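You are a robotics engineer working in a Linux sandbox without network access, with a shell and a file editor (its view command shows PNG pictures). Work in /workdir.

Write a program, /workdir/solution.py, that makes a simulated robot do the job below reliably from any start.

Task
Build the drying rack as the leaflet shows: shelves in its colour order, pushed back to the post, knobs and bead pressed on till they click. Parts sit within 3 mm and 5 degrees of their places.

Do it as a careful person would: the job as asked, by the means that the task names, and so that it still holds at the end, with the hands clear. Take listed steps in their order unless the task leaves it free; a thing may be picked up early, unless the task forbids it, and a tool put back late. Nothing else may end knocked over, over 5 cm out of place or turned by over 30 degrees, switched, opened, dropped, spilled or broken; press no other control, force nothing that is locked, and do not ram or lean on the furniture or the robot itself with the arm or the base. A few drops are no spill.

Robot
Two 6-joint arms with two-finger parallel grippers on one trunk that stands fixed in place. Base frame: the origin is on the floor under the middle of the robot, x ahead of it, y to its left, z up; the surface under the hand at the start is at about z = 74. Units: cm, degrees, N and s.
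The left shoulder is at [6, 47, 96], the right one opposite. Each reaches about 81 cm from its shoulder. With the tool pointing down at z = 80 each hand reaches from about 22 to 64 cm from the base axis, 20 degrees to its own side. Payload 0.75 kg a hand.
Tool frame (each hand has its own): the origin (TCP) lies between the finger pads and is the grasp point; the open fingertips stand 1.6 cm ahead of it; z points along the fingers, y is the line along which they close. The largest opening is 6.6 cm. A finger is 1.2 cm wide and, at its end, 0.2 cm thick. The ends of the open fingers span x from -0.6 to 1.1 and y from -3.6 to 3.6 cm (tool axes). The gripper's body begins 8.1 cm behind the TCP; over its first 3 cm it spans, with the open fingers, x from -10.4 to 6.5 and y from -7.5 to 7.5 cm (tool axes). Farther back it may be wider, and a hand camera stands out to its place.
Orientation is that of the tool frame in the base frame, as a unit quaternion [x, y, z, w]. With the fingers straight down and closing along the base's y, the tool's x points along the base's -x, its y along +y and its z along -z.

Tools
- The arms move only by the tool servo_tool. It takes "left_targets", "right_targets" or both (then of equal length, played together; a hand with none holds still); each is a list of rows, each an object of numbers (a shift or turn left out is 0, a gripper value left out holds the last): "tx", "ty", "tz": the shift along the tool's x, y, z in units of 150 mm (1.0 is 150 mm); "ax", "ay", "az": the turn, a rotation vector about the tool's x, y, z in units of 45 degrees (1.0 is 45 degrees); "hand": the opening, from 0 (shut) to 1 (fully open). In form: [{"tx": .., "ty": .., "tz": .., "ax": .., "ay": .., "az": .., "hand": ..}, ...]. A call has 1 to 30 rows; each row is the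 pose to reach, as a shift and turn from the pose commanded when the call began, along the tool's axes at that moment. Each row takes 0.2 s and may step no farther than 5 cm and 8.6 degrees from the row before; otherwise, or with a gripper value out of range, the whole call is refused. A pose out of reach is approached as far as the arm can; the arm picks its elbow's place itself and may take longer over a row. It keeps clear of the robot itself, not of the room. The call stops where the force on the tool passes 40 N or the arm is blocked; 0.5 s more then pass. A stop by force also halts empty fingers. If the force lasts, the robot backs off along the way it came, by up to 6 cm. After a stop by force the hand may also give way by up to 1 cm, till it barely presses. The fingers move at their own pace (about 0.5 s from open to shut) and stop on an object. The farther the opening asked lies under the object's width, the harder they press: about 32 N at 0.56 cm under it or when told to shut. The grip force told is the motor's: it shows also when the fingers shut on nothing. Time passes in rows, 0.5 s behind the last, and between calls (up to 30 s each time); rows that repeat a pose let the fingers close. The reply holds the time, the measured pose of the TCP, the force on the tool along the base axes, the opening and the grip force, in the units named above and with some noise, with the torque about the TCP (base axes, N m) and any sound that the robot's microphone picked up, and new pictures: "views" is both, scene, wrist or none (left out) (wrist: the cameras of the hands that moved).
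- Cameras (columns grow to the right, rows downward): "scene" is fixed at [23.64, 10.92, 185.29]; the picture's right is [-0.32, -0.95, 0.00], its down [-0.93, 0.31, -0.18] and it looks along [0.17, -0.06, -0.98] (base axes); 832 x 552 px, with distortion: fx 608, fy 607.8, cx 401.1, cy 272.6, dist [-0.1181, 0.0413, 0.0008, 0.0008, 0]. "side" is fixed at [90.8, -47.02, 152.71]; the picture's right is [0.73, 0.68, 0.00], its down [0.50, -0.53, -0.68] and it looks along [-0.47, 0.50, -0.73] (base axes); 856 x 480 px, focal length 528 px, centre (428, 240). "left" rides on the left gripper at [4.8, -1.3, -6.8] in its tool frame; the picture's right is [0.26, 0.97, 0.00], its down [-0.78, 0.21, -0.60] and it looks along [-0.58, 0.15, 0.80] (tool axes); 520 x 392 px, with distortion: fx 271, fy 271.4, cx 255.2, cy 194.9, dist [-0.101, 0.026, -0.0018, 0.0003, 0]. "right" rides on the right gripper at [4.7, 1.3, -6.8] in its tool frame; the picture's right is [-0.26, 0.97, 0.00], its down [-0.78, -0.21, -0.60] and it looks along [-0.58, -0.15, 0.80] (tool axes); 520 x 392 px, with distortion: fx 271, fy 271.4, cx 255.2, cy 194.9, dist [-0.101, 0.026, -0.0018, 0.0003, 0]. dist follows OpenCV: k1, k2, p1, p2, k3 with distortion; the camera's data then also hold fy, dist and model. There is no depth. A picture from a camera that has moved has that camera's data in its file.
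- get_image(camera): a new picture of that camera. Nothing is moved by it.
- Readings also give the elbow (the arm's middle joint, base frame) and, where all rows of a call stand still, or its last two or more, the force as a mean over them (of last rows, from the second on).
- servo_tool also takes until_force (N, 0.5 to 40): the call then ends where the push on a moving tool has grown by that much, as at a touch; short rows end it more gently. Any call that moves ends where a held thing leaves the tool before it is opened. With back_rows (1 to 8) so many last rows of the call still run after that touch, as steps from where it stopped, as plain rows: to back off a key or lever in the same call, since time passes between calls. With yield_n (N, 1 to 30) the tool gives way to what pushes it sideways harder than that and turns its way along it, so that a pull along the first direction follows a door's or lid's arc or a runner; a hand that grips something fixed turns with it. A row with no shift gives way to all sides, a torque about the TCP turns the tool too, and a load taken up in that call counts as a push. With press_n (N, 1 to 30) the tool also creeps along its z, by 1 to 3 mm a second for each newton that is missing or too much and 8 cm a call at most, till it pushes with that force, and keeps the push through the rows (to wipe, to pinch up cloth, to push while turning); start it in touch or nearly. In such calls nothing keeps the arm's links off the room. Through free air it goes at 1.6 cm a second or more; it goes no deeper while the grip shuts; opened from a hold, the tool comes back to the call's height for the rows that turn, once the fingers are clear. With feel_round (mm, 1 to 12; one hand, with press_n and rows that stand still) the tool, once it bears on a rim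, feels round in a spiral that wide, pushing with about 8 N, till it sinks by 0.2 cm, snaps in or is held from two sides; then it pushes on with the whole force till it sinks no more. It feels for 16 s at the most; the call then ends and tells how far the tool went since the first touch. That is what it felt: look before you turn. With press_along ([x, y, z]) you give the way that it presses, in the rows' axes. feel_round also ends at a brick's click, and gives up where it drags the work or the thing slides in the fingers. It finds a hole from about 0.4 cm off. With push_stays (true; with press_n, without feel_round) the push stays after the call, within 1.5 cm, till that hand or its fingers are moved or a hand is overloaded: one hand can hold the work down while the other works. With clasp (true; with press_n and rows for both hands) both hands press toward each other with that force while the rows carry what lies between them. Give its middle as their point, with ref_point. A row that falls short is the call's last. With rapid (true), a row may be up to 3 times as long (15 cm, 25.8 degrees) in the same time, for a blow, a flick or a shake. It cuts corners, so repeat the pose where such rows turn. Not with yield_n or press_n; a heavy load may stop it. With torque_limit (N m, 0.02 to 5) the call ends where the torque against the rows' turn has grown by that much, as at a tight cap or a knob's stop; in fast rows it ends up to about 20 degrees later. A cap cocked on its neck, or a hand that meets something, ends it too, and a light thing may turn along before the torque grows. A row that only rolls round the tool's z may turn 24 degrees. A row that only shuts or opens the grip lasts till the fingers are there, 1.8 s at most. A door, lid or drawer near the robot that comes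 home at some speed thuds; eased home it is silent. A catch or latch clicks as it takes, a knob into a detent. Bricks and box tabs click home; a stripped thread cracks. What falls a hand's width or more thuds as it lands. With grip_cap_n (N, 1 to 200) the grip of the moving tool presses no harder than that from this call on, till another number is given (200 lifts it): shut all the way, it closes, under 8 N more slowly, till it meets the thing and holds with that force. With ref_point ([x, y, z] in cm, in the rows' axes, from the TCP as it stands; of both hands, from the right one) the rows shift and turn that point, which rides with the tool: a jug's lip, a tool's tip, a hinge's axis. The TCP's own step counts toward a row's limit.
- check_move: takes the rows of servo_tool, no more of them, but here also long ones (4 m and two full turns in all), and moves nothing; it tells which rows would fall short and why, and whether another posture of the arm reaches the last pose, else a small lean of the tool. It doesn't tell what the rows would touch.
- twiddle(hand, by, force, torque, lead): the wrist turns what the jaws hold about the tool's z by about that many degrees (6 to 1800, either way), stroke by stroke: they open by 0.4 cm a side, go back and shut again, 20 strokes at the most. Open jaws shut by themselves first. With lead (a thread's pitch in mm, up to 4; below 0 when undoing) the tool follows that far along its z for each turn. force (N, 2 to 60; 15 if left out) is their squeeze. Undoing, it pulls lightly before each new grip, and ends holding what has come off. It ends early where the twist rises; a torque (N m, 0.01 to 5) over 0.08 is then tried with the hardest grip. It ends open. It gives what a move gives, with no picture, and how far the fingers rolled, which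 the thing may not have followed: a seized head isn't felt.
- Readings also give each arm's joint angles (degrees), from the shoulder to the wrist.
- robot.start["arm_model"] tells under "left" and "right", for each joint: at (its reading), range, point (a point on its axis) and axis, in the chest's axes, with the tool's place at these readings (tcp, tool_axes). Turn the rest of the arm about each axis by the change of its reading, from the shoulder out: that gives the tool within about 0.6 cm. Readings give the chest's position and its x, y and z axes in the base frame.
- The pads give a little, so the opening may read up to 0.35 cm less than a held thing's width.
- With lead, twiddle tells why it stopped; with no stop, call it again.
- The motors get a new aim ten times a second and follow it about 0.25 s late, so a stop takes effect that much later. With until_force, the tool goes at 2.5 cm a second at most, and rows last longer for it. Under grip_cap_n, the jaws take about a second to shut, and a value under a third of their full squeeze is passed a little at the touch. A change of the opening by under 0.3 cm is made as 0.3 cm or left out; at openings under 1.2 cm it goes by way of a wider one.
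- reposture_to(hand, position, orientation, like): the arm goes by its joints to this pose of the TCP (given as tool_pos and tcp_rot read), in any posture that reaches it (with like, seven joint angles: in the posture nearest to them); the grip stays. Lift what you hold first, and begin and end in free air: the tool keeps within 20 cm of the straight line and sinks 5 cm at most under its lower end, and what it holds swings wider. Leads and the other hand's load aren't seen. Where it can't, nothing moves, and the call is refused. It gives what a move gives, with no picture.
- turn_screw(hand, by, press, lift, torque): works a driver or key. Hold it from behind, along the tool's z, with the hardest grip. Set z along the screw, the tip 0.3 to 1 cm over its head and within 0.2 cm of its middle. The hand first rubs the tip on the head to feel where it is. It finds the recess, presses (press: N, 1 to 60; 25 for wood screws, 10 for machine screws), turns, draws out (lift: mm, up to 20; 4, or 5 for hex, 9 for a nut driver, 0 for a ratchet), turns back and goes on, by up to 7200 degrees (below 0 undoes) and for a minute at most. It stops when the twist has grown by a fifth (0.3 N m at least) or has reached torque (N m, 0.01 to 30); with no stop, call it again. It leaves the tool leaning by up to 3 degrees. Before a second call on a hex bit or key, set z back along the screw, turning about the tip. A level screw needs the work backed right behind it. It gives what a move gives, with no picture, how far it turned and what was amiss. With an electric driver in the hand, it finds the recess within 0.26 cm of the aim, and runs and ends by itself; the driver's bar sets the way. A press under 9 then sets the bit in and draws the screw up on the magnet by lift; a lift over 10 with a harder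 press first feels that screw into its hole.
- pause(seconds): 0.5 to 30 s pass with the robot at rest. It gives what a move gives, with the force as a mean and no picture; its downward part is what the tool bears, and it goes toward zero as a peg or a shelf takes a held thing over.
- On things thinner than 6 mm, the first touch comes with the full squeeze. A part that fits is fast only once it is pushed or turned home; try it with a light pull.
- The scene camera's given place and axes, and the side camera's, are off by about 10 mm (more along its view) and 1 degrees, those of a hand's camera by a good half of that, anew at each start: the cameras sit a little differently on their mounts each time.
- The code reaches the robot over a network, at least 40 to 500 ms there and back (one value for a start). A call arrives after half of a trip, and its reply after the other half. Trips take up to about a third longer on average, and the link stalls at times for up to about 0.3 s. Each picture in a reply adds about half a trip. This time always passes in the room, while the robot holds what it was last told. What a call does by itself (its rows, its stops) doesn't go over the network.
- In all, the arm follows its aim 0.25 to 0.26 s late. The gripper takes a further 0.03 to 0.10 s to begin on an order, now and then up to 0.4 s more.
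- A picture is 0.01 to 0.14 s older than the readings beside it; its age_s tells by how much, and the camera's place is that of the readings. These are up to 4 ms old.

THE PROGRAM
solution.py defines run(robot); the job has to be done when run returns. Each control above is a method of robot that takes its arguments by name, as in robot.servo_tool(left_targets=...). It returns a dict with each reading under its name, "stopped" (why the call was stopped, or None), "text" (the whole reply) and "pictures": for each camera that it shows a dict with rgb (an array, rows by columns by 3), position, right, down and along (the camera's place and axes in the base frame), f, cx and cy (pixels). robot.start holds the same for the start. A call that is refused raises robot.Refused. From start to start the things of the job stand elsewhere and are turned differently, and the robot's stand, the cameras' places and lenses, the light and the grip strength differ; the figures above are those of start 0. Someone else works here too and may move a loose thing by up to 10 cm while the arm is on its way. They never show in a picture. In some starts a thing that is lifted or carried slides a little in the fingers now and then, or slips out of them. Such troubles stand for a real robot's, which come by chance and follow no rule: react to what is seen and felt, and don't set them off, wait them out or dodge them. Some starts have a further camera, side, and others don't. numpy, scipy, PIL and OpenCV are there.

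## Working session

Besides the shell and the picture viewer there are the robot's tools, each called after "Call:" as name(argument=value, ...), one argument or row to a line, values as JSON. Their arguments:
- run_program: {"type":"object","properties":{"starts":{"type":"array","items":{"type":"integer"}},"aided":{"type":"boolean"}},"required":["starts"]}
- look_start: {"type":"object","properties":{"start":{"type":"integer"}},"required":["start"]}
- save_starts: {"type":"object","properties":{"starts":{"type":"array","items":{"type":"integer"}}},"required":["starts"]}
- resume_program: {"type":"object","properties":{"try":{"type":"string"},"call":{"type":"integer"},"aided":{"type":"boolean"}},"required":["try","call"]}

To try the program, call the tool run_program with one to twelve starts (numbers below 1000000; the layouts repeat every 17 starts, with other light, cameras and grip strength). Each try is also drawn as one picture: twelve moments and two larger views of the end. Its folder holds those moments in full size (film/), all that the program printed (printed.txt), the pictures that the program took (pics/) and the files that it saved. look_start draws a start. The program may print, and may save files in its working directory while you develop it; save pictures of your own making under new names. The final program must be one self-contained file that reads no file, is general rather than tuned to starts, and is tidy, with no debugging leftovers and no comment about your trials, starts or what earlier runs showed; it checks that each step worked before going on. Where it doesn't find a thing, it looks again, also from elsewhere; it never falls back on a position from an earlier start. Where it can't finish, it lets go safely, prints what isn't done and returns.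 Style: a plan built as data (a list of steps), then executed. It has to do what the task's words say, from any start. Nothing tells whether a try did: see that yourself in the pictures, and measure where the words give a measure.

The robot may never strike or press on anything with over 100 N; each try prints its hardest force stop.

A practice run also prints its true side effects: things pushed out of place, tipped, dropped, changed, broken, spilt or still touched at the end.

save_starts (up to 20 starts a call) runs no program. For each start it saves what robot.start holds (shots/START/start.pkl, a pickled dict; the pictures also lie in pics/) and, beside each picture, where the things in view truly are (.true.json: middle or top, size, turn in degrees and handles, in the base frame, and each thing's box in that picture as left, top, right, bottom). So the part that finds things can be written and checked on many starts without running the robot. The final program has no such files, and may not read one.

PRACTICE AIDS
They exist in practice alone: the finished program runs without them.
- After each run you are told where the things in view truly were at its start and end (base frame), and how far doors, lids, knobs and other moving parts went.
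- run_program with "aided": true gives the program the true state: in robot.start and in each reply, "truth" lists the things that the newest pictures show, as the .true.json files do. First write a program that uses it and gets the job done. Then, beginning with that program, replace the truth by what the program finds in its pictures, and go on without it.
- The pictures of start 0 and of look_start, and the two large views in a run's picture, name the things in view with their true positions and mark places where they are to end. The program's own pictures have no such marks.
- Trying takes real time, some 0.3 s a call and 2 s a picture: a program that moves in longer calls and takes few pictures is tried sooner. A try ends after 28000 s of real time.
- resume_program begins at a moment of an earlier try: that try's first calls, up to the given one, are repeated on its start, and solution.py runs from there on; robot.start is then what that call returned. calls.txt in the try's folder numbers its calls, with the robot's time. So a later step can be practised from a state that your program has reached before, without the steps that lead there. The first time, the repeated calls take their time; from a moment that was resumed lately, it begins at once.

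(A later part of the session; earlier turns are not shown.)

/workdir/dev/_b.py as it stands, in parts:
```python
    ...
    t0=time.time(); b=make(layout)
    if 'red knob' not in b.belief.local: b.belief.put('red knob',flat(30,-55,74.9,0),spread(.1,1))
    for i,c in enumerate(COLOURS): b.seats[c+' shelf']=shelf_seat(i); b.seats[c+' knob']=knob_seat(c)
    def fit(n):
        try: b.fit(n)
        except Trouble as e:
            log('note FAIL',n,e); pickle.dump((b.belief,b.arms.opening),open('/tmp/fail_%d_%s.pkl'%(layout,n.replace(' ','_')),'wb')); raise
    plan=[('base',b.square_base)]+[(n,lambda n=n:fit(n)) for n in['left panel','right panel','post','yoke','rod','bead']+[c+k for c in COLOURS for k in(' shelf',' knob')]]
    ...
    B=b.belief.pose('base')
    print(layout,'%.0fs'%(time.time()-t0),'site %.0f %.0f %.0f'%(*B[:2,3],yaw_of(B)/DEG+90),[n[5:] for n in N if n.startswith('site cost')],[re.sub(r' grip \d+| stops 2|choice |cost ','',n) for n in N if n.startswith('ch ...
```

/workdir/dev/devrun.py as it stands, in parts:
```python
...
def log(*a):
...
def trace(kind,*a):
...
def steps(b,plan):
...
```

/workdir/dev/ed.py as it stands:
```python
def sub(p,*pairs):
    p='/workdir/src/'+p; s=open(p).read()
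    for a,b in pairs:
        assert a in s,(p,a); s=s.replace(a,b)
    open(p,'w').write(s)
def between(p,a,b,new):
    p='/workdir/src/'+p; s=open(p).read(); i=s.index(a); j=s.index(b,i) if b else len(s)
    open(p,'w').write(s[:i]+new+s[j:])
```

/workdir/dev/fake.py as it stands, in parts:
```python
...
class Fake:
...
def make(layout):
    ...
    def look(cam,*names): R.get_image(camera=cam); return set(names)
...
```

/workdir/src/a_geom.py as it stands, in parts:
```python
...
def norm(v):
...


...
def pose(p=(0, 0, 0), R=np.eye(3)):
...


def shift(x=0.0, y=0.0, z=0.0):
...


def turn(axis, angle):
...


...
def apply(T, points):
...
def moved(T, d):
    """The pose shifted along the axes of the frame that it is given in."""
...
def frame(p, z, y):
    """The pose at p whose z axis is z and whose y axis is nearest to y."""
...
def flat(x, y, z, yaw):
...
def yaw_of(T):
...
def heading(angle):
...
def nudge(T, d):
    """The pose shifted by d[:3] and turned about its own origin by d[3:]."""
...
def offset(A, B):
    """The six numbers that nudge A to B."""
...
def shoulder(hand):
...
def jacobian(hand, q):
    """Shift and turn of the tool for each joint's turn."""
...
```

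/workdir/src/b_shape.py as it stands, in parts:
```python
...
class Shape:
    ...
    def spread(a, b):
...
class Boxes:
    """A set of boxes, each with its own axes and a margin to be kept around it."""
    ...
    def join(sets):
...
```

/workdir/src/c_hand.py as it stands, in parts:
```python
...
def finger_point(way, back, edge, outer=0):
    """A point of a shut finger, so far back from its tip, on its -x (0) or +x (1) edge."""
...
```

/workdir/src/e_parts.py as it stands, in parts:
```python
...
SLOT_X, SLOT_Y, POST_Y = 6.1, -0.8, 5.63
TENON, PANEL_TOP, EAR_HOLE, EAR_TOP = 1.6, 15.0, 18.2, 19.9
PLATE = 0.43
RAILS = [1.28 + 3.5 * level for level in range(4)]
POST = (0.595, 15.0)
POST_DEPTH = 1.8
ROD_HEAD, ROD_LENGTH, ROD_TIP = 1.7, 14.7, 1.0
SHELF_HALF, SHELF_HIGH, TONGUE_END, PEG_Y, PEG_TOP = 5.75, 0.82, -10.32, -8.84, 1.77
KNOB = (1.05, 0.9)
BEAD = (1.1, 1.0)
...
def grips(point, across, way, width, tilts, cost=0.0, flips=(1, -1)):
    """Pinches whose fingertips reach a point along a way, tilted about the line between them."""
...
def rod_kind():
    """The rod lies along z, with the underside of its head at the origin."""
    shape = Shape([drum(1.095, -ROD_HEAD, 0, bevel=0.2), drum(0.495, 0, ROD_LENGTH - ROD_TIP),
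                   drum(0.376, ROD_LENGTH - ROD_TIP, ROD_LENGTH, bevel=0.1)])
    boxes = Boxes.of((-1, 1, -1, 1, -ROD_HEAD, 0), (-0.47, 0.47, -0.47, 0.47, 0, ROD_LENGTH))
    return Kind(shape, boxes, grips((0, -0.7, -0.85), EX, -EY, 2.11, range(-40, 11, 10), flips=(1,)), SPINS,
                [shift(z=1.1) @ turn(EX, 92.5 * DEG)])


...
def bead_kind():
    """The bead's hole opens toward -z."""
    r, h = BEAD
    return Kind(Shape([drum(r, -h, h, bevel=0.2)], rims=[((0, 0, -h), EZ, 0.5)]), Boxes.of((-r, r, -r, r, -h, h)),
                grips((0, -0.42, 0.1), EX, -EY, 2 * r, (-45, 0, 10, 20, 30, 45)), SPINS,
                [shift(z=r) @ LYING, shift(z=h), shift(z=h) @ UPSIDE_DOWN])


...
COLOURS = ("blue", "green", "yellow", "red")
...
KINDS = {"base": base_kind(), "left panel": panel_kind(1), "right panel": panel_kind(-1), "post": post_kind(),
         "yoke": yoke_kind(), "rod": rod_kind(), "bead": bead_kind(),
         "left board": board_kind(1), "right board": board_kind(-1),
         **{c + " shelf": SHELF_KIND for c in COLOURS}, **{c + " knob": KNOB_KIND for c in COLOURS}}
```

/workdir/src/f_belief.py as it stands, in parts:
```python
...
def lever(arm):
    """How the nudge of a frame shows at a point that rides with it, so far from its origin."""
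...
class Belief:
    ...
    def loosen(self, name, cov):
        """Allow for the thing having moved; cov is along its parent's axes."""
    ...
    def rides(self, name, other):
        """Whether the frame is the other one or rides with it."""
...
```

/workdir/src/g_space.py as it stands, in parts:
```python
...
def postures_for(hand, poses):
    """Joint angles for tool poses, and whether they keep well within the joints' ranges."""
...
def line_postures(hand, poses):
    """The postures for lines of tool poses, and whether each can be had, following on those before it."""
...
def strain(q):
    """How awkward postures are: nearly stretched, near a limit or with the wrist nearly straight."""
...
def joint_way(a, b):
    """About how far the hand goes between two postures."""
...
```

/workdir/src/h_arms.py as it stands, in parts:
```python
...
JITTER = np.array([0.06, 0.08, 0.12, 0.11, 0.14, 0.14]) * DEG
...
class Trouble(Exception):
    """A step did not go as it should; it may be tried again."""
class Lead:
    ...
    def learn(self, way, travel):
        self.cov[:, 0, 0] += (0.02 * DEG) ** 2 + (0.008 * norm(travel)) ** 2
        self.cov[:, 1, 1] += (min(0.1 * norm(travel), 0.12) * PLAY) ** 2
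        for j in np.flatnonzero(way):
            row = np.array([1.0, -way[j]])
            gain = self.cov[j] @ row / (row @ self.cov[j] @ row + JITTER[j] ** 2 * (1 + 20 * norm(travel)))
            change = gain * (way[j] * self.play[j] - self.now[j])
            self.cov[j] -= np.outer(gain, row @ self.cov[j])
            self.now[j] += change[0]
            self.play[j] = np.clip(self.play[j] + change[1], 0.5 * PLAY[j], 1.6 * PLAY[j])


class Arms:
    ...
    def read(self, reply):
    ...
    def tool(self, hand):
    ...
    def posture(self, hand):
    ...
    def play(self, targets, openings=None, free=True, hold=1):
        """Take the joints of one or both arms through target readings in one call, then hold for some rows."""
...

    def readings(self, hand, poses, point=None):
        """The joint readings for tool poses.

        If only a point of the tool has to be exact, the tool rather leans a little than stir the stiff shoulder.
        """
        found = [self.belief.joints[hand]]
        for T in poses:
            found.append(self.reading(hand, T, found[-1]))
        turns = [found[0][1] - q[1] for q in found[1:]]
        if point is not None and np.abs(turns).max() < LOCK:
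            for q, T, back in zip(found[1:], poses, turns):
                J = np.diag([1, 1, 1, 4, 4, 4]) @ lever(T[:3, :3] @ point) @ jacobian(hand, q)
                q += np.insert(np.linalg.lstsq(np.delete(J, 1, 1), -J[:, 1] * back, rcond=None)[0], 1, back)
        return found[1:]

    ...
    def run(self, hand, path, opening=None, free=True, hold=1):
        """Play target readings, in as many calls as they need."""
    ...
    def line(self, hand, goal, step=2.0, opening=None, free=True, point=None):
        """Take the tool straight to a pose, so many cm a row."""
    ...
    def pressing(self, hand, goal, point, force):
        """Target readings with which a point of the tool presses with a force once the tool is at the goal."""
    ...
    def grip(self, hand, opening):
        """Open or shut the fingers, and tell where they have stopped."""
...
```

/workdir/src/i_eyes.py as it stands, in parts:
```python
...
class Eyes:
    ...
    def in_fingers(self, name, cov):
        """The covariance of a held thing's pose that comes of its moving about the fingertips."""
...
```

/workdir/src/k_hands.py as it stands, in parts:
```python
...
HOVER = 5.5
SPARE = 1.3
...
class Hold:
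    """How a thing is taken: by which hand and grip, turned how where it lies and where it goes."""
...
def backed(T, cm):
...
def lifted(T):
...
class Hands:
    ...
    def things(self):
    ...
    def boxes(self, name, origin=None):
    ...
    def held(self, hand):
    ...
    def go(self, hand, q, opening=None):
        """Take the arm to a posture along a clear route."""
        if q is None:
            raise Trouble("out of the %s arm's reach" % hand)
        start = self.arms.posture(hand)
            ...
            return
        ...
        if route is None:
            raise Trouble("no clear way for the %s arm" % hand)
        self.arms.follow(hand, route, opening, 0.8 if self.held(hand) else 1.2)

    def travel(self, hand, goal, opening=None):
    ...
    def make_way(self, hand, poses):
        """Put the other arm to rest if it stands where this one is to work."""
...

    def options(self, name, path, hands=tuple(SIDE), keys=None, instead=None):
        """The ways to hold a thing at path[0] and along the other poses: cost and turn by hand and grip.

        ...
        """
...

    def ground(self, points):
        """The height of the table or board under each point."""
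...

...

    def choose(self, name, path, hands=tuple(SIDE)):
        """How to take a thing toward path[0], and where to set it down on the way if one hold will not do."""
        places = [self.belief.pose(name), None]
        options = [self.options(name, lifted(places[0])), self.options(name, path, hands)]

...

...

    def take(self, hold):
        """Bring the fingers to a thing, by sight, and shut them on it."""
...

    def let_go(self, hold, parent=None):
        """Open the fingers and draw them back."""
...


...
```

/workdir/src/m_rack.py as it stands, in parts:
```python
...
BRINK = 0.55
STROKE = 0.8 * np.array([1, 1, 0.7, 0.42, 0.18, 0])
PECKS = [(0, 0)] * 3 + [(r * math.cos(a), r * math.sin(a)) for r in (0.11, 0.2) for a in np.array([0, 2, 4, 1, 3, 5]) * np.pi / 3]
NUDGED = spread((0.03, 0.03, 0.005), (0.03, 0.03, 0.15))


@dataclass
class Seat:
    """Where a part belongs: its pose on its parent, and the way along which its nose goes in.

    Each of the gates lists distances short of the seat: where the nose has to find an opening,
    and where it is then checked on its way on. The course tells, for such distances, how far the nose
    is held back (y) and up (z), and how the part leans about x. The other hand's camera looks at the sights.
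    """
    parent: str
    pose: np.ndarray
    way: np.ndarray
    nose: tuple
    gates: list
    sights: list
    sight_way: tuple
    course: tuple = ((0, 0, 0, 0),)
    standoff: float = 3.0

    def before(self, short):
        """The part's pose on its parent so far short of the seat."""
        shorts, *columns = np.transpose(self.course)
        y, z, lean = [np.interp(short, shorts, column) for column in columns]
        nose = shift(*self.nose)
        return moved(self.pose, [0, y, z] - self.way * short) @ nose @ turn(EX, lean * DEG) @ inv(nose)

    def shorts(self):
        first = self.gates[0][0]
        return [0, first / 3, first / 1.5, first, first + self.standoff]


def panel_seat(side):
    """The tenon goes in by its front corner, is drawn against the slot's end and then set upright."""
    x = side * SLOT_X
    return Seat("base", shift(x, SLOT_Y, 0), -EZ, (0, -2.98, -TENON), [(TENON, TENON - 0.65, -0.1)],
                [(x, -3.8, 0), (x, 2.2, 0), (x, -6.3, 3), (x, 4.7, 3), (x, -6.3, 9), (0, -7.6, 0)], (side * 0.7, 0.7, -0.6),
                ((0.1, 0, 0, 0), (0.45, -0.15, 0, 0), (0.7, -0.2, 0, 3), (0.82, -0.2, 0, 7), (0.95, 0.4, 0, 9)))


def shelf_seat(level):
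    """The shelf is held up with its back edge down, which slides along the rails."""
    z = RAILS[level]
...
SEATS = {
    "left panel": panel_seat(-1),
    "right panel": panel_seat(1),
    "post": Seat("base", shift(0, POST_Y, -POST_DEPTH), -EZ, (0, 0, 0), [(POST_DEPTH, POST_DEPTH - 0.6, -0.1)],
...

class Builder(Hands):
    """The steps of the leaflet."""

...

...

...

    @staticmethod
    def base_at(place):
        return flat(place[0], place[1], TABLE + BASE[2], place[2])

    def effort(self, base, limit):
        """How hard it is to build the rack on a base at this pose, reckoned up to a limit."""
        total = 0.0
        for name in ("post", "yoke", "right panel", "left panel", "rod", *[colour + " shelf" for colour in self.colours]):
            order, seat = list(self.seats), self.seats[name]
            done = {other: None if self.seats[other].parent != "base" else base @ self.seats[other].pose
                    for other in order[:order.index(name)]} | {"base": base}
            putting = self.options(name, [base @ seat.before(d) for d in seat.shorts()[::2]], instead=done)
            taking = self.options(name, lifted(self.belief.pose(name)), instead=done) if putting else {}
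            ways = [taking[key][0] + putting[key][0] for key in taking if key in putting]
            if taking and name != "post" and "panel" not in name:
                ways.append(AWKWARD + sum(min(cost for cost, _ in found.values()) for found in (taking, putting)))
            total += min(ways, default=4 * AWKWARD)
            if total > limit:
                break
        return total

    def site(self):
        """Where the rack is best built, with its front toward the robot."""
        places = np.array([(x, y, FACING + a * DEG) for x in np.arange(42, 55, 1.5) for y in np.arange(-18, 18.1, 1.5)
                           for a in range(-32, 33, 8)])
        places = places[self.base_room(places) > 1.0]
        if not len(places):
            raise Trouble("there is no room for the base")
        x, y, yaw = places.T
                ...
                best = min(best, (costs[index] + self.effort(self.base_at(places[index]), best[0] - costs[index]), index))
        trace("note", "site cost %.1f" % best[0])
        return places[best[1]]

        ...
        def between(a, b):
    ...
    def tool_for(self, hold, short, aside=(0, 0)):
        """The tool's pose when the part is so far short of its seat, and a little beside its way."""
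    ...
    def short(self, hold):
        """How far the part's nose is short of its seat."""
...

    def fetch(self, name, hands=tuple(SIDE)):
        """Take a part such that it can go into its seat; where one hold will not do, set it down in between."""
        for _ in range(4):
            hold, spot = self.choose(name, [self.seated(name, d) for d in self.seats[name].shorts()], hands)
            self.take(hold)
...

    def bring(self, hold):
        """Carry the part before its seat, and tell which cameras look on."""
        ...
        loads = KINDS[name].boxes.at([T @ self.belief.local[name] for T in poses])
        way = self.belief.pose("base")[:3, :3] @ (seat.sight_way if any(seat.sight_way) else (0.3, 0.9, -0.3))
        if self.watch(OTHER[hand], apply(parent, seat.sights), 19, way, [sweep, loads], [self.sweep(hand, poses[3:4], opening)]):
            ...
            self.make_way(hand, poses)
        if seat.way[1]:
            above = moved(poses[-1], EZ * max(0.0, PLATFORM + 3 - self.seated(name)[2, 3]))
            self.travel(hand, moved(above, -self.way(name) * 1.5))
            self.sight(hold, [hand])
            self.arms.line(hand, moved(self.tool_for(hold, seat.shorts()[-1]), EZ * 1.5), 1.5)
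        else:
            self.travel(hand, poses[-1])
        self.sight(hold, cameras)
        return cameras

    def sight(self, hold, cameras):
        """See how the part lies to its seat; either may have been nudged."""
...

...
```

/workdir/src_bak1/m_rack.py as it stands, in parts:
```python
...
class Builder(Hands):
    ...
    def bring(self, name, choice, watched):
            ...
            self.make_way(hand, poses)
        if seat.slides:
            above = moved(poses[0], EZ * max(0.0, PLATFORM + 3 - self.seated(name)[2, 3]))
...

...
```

```bash
cd /workdir/dev; cat > e.py <<'EOF'
from ed import *
sub('h_arms.py',('''            gain = self.cov[j] @ row / (row @ self.cov[j] @ row + JITTER[j] ** 2 * (1 + 20 * norm(travel)))
            change = gain * (way[j] * self.play[j] - self.now[j])
''','''            error = way[j] * self.play[j] - self.now[j]
            variance = row @ self.cov[j] @ row + JITTER[j] ** 2 * (1 + 20 * norm(travel))
            gain = self.cov[j] @ row / max(variance, error ** 2 / 6)
            change = gain * error
'''),('def readings(self, hand, poses, point=None):','def readings(self, hand, poses, point=None, axis=None):'),
('''        If only a point of the tool has to be exact, the tool rather leans a little than stir the stiff shoulder.
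''','''        If only a point of the tool has to be exact, or an axis through it, the tool rather leans
        a little than stir the stiff shoulder.
'''),('''            for q, T, back in zip(found[1:], poses, turns):
                J = np.diag([1, 1, 1, 4, 4, 4]) @ lever(T[:3, :3] @ point) @ jacobian(hand, q)
''','''            weights = np.eye(6)
            weights[3:, 3:] = 4 * np.eye(3) if axis is None else 8 * np.eye(3) - 7 * np.outer(axis, axis)
            for q, T, back in zip(found[1:], poses, turns):
                J = weights @ lever(T[:3, :3] @ point) @ jacobian(hand, q)
'''))
between('k_hands.py','    def options(','    def ground(','''    @staticmethod
    def rate(space, tools):
        """How much each line of tool poses is disliked, without bound if it cannot be had; it is entered at its first."""
        _, across, down = np.moveaxis(tools[..., 0, 2, :3], -1, 0)
        postures, good = line_postures(space.hand, np.concatenate([backed(tools[..., :1, :, :], HOVER * 0.8), tools], -3))
        strains = strain(postures)
        costs = strains[..., 1] + 0.4 * strains.max(-1) + 6 * np.abs(across)
        good = good[..., -1] & (np.abs(across) < 0.5) & (down < -0.4)
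        if good.any():
            rooms = space.rooms(postures[good].reshape(-1, 6)).reshape(3, good.sum(), -1).min(2)
            costs[good] += 2 * np.maximum(0.1 - rooms[0], 0) + 1.2 * np.maximum(1.6 - rooms[1:].min(0), 0) ** 2
            good[good] = rooms.min(0) > 0
        return np.where(good, costs, np.inf)

    def options(self, name, path, hands=tuple(SIDE), more=(), without=()):
        """The ways to hold a thing at path[0] and along the other poses: cost and turn by hand and grip."""
        kind, found = KINDS[name], {}
        opening = min(OPEN, max(grip.width for grip in kind.grips) + SPARE)
        tools = np.array(path) @ (np.array(kind.turns) @ np.array([[grip.tool] for grip in kind.grips]))[:, :, None]
        for hand in hands:
            space = self.space(hand, opening, without=[name, *without], more=more, alone=True)
            space.all = Boxes.join([space.all, kind.boxes.at(path[0])])
            for number, costs in enumerate(self.rate(space, tools)):
                if np.isfinite(costs.min()):
                    found[hand, number] = costs.min() + kind.grips[number].cost / 2, kind.turns[costs.argmin()]
        return found

''')
sub('k_hands.py',('def choose(self, name, path, hands=tuple(SIDE)):','def choose(self, name, path, hands=tuple(SIDE), more=()):'),('self.options(name, path, hands)]','self.options(name, path, hands, more)]'),
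('''    def let_go(self, hold, parent=None):''','''    def poke(self, name, point, way, depth):
        """Push a thing along a way with the shut fingers, until a point of it has gone so far."""
        tools = np.array([frame((0, 0, 0), math.sin(tilt) * heading(swing) - math.cos(tilt) * EZ, flip * heading(swing + np.pi / 2))
                          for tilt in np.arange(0, 61, 10) * DEG for swing in np.arange(24) * 15 * DEG for flip in (1, -1)])
        tools = tools[(tools[:, :3, 2] @ way > 0.4) & (np.abs(tools[:, :3, 1] @ way) < 0.4)]
        corners = np.array([finger_point(1, 0, edge) for edge in (0, 1)])
        tips = corners[(way @ tools[:, :3, :3] @ corners.T).argmax(1)]
        tools[:, :3, 3] = -np.einsum("nij,nj->ni", tools[:, :3, :3], tips)

        def lines(shorts):
            return np.stack([moved(tools, apply(self.belief.pose(name), point) - way * d) for d in shorts], 1)

        riders = [other for other in self.things() if self.belief.rides(other, name)]
        costs = {hand: self.rate(self.space(hand, 0, touch=riders, alone=True), lines([1.5, 0])) + 0.05 * joint_way(
            self.arms.posture(hand), postures_for(hand, lines([0])[:, 0])[0]) for hand in SIDE if not self.held(hand)}
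        hand = min(costs, key=lambda key: costs[key].min())
        best = costs[hand].argmin()
        if not np.isfinite(costs[hand][best]):
            raise Trouble("no hand can push the " + name)
        start = lines([2.5])[best, 0]
        self.make_way(hand, [start, backed(start, HOVER)])
        self.travel(hand, moved(start, EZ * 1.5), OPEN)
        self.eyes.look(hand, name)
        self.arms.grip(hand, 0)
        start, near, end = lines([2.5, 0.6, -depth])[best]
        self.arms.line(hand, start, 0.8)
        self.arms.line(hand, near, 0.6, point=tips[best])
        self.arms.line(hand, end, 0.25, free=False, point=tips[best])
        trace("miss", "poke", self.arms.miss(hand, end, tips[best]))
        self.arms.line(hand, moved(start, EZ * 1.5), 0.8, free=False)
        self.arms.grip(hand, OPEN)
        return hand

    def let_go(self, hold, parent=None):'''))
between('m_rack.py','@dataclass\nclass Seat','class Builder','''@dataclass
class Seat:
    """Where a part belongs: its pose on its parent, and the way along which its nose goes in.

    Each of the gates lists distances short of the seat: where the nose has to find an opening, and where
    it is then checked on its way on. The other hand's camera looks at the sights, along the sight way.
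    If the part ends short, it is pushed at its tail. What slides is held up, with its nose down.
    """
    parent: str
    pose: np.ndarray
    way: np.ndarray
    nose: tuple
    tail: tuple
    gates: list
    sights: list
    sight_way: tuple
    standoff: float = 3.0
    slides: bool = False

    def before(self, short):
        """The part's pose on its parent so far short of the seat."""
        T = moved(self.pose, -self.way * short)
        if self.slides and short > 0:
            nose = shift(*self.nose)
            T = moved(T, EZ * min(0.55, short * 0.5)) @ nose @ turn(EX, -min(6.0, short) * DEG) @ inv(nose)
        return T

    def shorts(self):
        first = self.gates[0][0]
        return [0, first / 3, first / 1.5, first, first + self.standoff]


def panel_seat(side):
    x = side * SLOT_X
    return Seat("base", shift(x, SEAT_Y, 0), -EZ, (0, 0, -TENON), (0, 0, EAR_TOP), [(TENON, TENON - 0.6, -0.1)],
                [(x, -3.8, 0), (x, 2.2, 0), (x, -6.3, 3), (x, 4.7, 3), (x, -6.3, 9), (0, -7.6, 0)], (side * 0.7, 0.7, -0.6))


def shelf_seat(level):
    z = RAILS[level]
    return Seat("base", shift(0, SEAT_POST_Y - POST[0] - SHELF_HALF, z), EY, (0, SHELF_HALF, 0), (0, TONGUE_END, 0.2),
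                [(11.4, 10.2, 7.5, 4, 1, -0.03)], [(x, y, z + 1.6) for y in (-6.6, -10) for x in (-5, 5)], (0, 0.6, -0.8), 1.6, True)


def knob_seat(colour):
    peg = PEG_TOP - SHELF_HIGH
    return Seat(colour + " shelf", shift(0, PEG_Y, SHELF_HIGH + KNOB[1]), -EZ, (0, 0, -KNOB[1]), (0, 0, KNOB[1]), [(peg, peg - 0.55)],
                [(0, PEG_Y, PEG_TOP + 0.1), (-1.7, PEG_Y, 1), (1.7, PEG_Y, 1), (-4, -SHELF_HALF, 1), (4, -SHELF_HALF, 1)],
                (0, 0.5, -0.4), 2.2)


SEAT_Y, SEAT_POST_Y = SLOT_Y - 0.08, POST_Y - 0.1
ROD_HIGH = EAR_HOLE - PANEL_TOP - PLATE
EARS = np.array([(x, y, EAR_TOP) for y in (-1.7, 1.7) for x in (-SLOT_X, SLOT_X)])
SEATS = {
    "left panel": panel_seat(-1),
    "right panel": panel_seat(1),
    "post": Seat("base", shift(0, SEAT_POST_Y, -POST_DEPTH), -EZ, (0, 0, 0), (0, 0, POST[1]), [(POST_DEPTH, POST_DEPTH - 0.6, 0)],
                 [(0, POST_Y, 0), (0, POST_Y, 3), (0, POST_Y, 7)], (0, 1, -0.6)),
    "yoke": Seat("base", shift(0, SEAT_Y, PANEL_TOP + PLATE), -EZ, (0, 0, -PLATE), (0, 0, PLATE),
                 [(EAR_TOP - PANEL_TOP, 4.3, 3.2, 0)],
                 [*EARS + [0, SLOT_Y, -1.5], *[(x, -3.4, EAR_TOP + 1.2) for x in (-8, 0, 8)]], (0.3, 1, -0.35)),
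    "rod": Seat("yoke", frame((-SLOT_X - PLATE, 0, ROD_HIGH), EX, EZ), EX, (0, 0, ROD_LENGTH), (0, 0, -ROD_HEAD),
                [(ROD_LENGTH, 14.1, 13.1, 8.5, 4.0), (ROD_LENGTH - 2 * SLOT_X, 1.9, 0.8)],
                [*[(x, -0.5, ROD_HIGH) for x in (-8.6, -10, -13, 0, 4)], *EARS - EZ * PANEL_TOP, (-8, -2.6, 0), (8, -2.6, 0)],
                (0.1, 0.9, -0.4), 2.5),
    "bead": Seat("rod", shift(z=ROD_LENGTH - ROD_TIP + BEAD[1]), -EZ, (0, 0, -BEAD[1]), (0, 0, BEAD[1]), [(ROD_TIP, ROD_TIP - 0.5)],
                 [(0, 0, ROD_LENGTH + z) for z in (0.3, 1.5, -3)], (0.3, 0.9, -0.3), 2.5),
}
BETWEEN_HANDS = Boxes.of((-5, 5, -12, 12, EAR_TOP + 2, 45))


''')
sub('m_rack.py',('STROKE = 0.8 * np.array([1, 1, 0.7, 0.42, 0.18, 0])','STROKE = 1.1 * np.array([1, 1, 0.75, 0.55, 0.35, 0.16, 0])'),
('''NUDGED = spread((0.03, 0.03, 0.005), (0.03, 0.03, 0.15))
''','''NUDGED = {"base": spread((0.03, 0.03, 0.005), (0.03, 0.03, 0.15)), "yoke": spread((0.2, 0.02, 0.02), 0.1),
          "rod": spread((0.1, 0.02, 0.02), 0.1), "shelf": spread((0.03, 0.1, 0.03), (0.5, 0.1, 0.3))}
'''))
between('m_rack.py','            order, seat = list(self.seats), self.seats[name]','            ways = [taking','''            order = list(self.seats)
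            done = ["base"] + order[:order.index(name)]
            rack = [KINDS[other].boxes.at(base @ self.in_rack(other)) for other in done]
            path = [base @ self.in_rack(name, d) for d in self.seats[name].shorts()[::2]]
            putting = self.options(name, path, more=rack, without=done)
            taking = self.options(name, lifted(self.belief.pose(name)), more=rack, without=done) if putting else {}
''')
sub('m_rack.py',('''    def effort(self, base, limit):''','''    def in_rack(self, name, short=0.0):
        """The pose that a part is to have on the base."""
        return np.eye(4) if name == "base" else self.in_rack(self.seats[name].parent) @ self.seats[name].before(short)

    def effort(self, base, limit):'''),
('def fetch(self, name, hands=tuple(SIDE)):','def fetch(self, name, hands=tuple(SIDE), more=()):'),('for d in self.seats[name].shorts()], hands)','for d in self.seats[name].shorts()], hands, more)'),
('(seat.sight_way if any(seat.sight_way) else (0.3, 0.9, -0.3))','seat.sight_way'),('if seat.way[1]:','if seat.slides:'),
('''            self.travel(hand, poses[-1])
        self.sight(hold, cameras)
''','''            self.travel(hand, poses[-1])
        self.sight(hold, cameras, "base")
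'''),("self.sight(hold, [hand])",'self.sight(hold, [hand], "base")'))
between('m_rack.py','    def sight(self, hold, cameras):','','''    def marks(self, name, *more):
        """The things that show where a part's seat is; they may have been nudged."""
        marks = list(dict.fromkeys([*more, self.seats[name].parent]))
        for mark in marks:
            self.belief.loosen(mark, NUDGED[mark.split()[-1]])
        return marks

    def sight(self, hold, cameras, *more):
        """See how the part lies to its seat."""
        name = hold.name
        marks = self.marks(name, *more)
        self.belief.loosen(name, self.eyes.in_fingers(name, spread((0.015, 0.005, 0.015), (0.1, 0.3, 0.1))))
        seen = set().union(*[self.eyes.look(camera, *marks, name) for camera in cameras])
        trace("nose", self, hold)
        if name not in seen:
            raise Trouble("the %s cannot be seen in the fingers" % name)

    def along(self, hold, shorts, aside=(0, 0), free=False):
        """Take the part through points of its way in."""
        poses, way = [self.tool_for(hold, d, aside) for d in shorts], self.way(hold.name)
        point = self.nose(hold) if abs(way[2]) < 0.5 else None
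        path = self.arms.readings(hold.hand, poses, point, None if self.seats[hold.name].slides else way)
        self.arms.run(hold.hand, path, free=free)

    def aim(self, hold, gate, aside, cameras):
        """Draw the nose back and bring it to the brink of an opening, until it is seen to stand before it."""
        for _ in range(3):
            back = np.arange(self.short(hold), gate + BRINK + STROKE[0], 0.7)[1:]
            self.along(hold, np.r_[back, gate + BRINK + STROKE], aside, free=True)
            self.sight(hold, cameras)
            miss = self.arms.miss(hold.hand, self.tool_for(hold, self.short(hold), aside), self.nose(hold))
            if norm(miss) < 0.22 and self.short(hold) > gate + 0.1:
                break

    def advance(self, hold, gate, short, aside, cameras):
        """Take the part on along its way in; False if something holds it up."""
        for extra in (0, 0.12, 0.25):
            before = self.short(hold)
            self.along(hold, np.linspace(before, short - extra, 6 if before - short < 1.5 else 9)[1:], aside)
            trace("nose", self, hold)
            now = self.short(hold)
            if now < short + 0.25 or abs(now - gate) < 0.12 or (extra and before - now < 0.1):
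                break
        if self.short(hold) < short + 0.3:
            self.sight(hold, cameras)
        return self.short(hold) < short + 0.3

    def insert(self, hold, cameras):
        """Take the part in by sight; where its nose meets a rim, it is drawn back and tried a little aside."""
        for gate, *stops in self.seats[hold.name].gates:
            for aside in PECKS:
                trace("note", "peck %s %.1f %s" % (hold.name, gate, np.array(aside)))
                self.aim(hold, gate, aside, cameras)
                if all(self.advance(hold, gate, short, aside, cameras) for short in stops):
                    break
            else:
                raise Trouble("the %s does not go in" % hold.name)

    def leave(self, hold, cameras):
        """Let go of a part in its seat, and see how it sits."""
        name = hold.name
        self.let_go(hold, self.seats[name].parent)
        self.belief.local[name] = self.belief.local[name] @ inv(hold.put)
        self.inspect(name, cameras)

    def inspect(self, name, cameras):
        """See how a part sits, and tell how far it is short of its seat."""
        seat = self.seats[name]
        marks = self.marks(name)
        self.belief.loosen(name, spread(0.03 + 0.3 * np.abs(seat.way), 0.5))
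        for camera in cameras:
            self.eyes.look(camera, *marks, name)
        trace("seat", name, offset(seat.pose, self.belief.local[name]))

    def lack(self, name):
        """How far a part that has been let go is short of its seat."""
        seat = self.seats[name]
        return float(seat.way @ (seat.pose - self.belief.local[name])[:3, 3])

    def push_home(self, name, left=0.0):
        """Push a part on with the fingertips until it is no more than a little short of its seat."""
        seat = self.seats[name]
        for extra in (0, 0.2, 0.5, 0.9):
            if self.lack(name) < 0.15 + left:
                return
            depth = self.lack(name) - left
            hand = self.poke(name, seat.tail, self.way(name), depth + extra)
            self.belief.local[name] = moved(self.belief.local[name], seat.way * depth)
            self.inspect(name, [hand])
        if self.lack(name) > 0.28:
            raise Trouble("the %s does not go home" % name)

    def fit(self, name):
        """Take a part and put it into its seat."""
        hold = self.fetch(name)
        cameras = self.bring(hold)
        self.insert(hold, cameras)
        self.leave(hold, cameras)
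        self.push_home(name, 0.1)

    # Parts that click on

    def press(self, pushes, hold):
        """Press harder and harder, until there is a click.

        pushes gives for each hand a point of its tool, the way in which that presses, and whether it is to stay put.
        """
        arms = self.arms
        goals = {hand: arms.tool(hand) for hand in pushes}
        trims = {hand: np.zeros(6) for hand in pushes}
        aims = {hand: self.belief.joints[hand] for hand in pushes}
        clicked = False
        for newtons in (2, 4, 6, 8, 10, 12, 14, 16, 18.5, 21, 23.5, 26, 28):
            paths = {}
            for hand, (point, way, stays) in pushes.items():
                if not stays:
                    goals[hand] = moved(goals[hand], -way * (way @ arms.miss(hand, goals[hand], point)))
                trims[hand] += 0.7 * offset(arms.tool(hand), goals[hand])
                aim = arms.pressing(hand, nudge(goals[hand], trims[hand]), point, way * newtons)
                paths[hand], aims[hand] = list(np.linspace(aims[hand], aim, 4)[1:]), aim
            reply = arms.play(paths, free=False)
            trace("press", self, hold, newtons, goals, pushes)
            clicked = any(sound in str(reply.get("heard", "")) for sound in ("snap", "click"))
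            if clicked:
                break
        arms.play({hand: list(np.linspace(aims[hand], self.belief.joints[hand], 7)[1:]) for hand in pushes}, free=False)
        return clicked

    def fit_bead(self):
        """Press the bead onto the rod, whose head the left hand holds against it."""
        apart = [BETWEEN_HANDS.at(self.belief.pose("base"))]
        hold = self.fetch("bead", ["right"], apart)
        cameras = self.bring(hold)
        self.aim(hold, ROD_TIP, (0, 0), cameras)
        ways = self.options("rod", [self.belief.pose("rod")], ["left"], apart)
        if not ways:
            raise Trouble("the left hand cannot hold the rod")
        key = min(ways, key=lambda key: ways[key][0])
        backing = Hold("rod", "left", KINDS["rod"].grips[key[1]], ways[key][1], np.eye(4))
        self.take(backing)
        self.insert(hold, ["right"])
        way = self.way("bead")
        self.press({"right": (self.nose(hold), way, False), "left": (self.belief.local["rod"][:3, 3], -way, True)}, hold)
        self.leave(hold, ["right"])
        self.leave(backing, ["left"])
        self.push_home("rod", 0.1)

    def fit_knob(self, name):
        hold = self.fetch(name)
        cameras = self.bring(hold)
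        self.insert(hold, cameras)
        self.press({hold.hand: (self.nose(hold), self.way(name), False)}, hold)
        self.sight(hold, cameras)
        self.leave(hold, cameras)
        self.inspect(self.seats[name].parent, cameras)
        self.push_home(self.seats[name].parent)
''')
sub('e_parts.py',('grips((0, -0.7, -0.85), EX, -EY, 2.11, range(-40, 11, 10), flips=(1,))','grips((0, -0.7, -0.85), EX, -EY, 2.11, range(-50, 11, 10), flips=(1,))'),('(-45, 0, 10, 20, 30, 45)','(-45, 0, 20, 30, 38, 45)'))
EOF
python e.py; cat > t13c.py <<'EOF'
import re
exec(open('/workdir/dev/t13.py').read().replace("def fit(n):\n        try: b.fit(n)","def fit(n):\n        try: b.fit_bead() if n=='bead' else b.fit(n)"))
EOF
cat > t13.py <<'EOF'
from fake import *
import re
os.makedirs('/tmp/fk',exist_ok=True); os.chdir('/tmp/fk')
for layout in map(int,sys.argv[1:]):
    t0=time.time(); b=make(layout)
    if 'red knob' not in b.belief.local: b.belief.put('red knob',flat(30,-55,74.9,0),spread(.1,1))
    for i,c in enumerate(COLOURS): b.seats[c+' shelf']=shelf_seat(i); b.seats[c+' knob']=knob_seat(c)
    b.press=lambda pushes,hold:b.along(hold,[0.2,0]) or True
    def fit(n):
        try: b.fit_bead() if n=='bead' else b.fit_knob(n) if 'knob' in n else b.fit(n)
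        except Trouble as e:
            log('note FAIL',n,e); pickle.dump((b.belief,b.arms.opening),open('/tmp/fail_%d_%s.pkl'%(layout,n.replace(' ','_')),'wb')); raise
    plan=[('base',b.square_base)]+[(n,lambda n=n:fit(n)) for n in['left panel','right panel','post','yoke','rod','bead']+[c+k for c in COLOURS for k in(' shelf',' knob')]]
    steps(b,plan); L=open('log.txt').read().split('\n')
    N=[l[l.index('note')+5:] for l in L if 'note' in l]
    B=b.belief.pose('base')
    print(layout,'%.0fs'%(time.time()-t0),'site %.0f %.0f %.0f'%(*B[:2,3],yaw_of(B)/DEG+90),[n[5:] for n in N if n.startswith('site cost')],[re.sub(r' grip \d+| stops 2|choice |cost ','',n) for n in N if n.startswith('choice') and (float(n.split('cost ')[1].split()[0])>2 or 'stops 2' not in n)],[n for n in N if 'no clear' in n or 'FAIL' in n][:2],[l for l in L if 'FAKE' in l][:1],flush=True)
EOF
rm t13c.py; python t13.py 15 ; grep "choice\|poke" /tmp/fk/log.txt | cut -c14-; ls ../runs/019_start15/*.pkl ../runs/019_start6/*.pkl
```

```text
15 64s site 44 -0 -0 ['cost 12.5'] ['post left 2.9', 'blue shelf left 3.5', 'green shelf right 1.4 stops 3'] [] []
 note choice left panel left cost 0.1 grip 13 stops 2
 note choice right panel right cost 0.1 grip 13 stops 2
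 note choice post left cost 2.9 grip 7 stops 2
 note choice yoke right cost 0.3 grip 5 stops 2
 note choice rod left cost 0.1 grip 4 stops 2
 miss poke [ 0. -0.  0.]
 note choice bead right cost 0.6 grip 6 stops 2
 note choice blue shelf left cost 3.5 grip 6 stops 2
 note choice blue knob left cost 0.4 grip 4 stops 2
 note choice green shelf right cost 1.4 grip 3 stops 3
 note choice green shelf right cost 0.1 grip 10 stops 2
 note choice green knob right cost 0.4 grip 4 stops 2
 note choice yellow shelf left cost 0.2 grip 10 stops 2
 note choice yellow knob left cost 0.1 grip 0 stops 2
 note choice red shelf right cost 0.3 grip 23 stops 2
 note choice red knob right cost 0.0 grip 1 stops 2
../runs/019_start15/calls.pkl
../runs/019_start15/ck_000_survey.pkl
../runs/019_start15/ck_009_base.pkl
../runs/019_start15/ck_038_left_panel.pkl
../runs/019_start15/ck_066_right_panel.pkl
../runs/019_start15/ck_095_post.pkl
../runs/019_start15/ck_138_yoke.pkl
../runs/019_start15/ck_169_rod.pkl
../runs/019_start15/ck_216_bead.pkl
../runs/019_start6/calls.pkl
../runs/019_start6/ck_000_survey.pkl
../runs/019_start6/ck_009_base.pkl
../runs/019_start6/ck_037_left_panel.pkl
../runs/019_start6/ck_083_right_panel.pkl
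../runs/019_start6/ck_128_post.pkl
../runs/019_start6/ck_182_yoke.pkl
../runs/019_start6/ck_217_rod.pkl
../runs/019_start6/ck_311_bead.pkl
```

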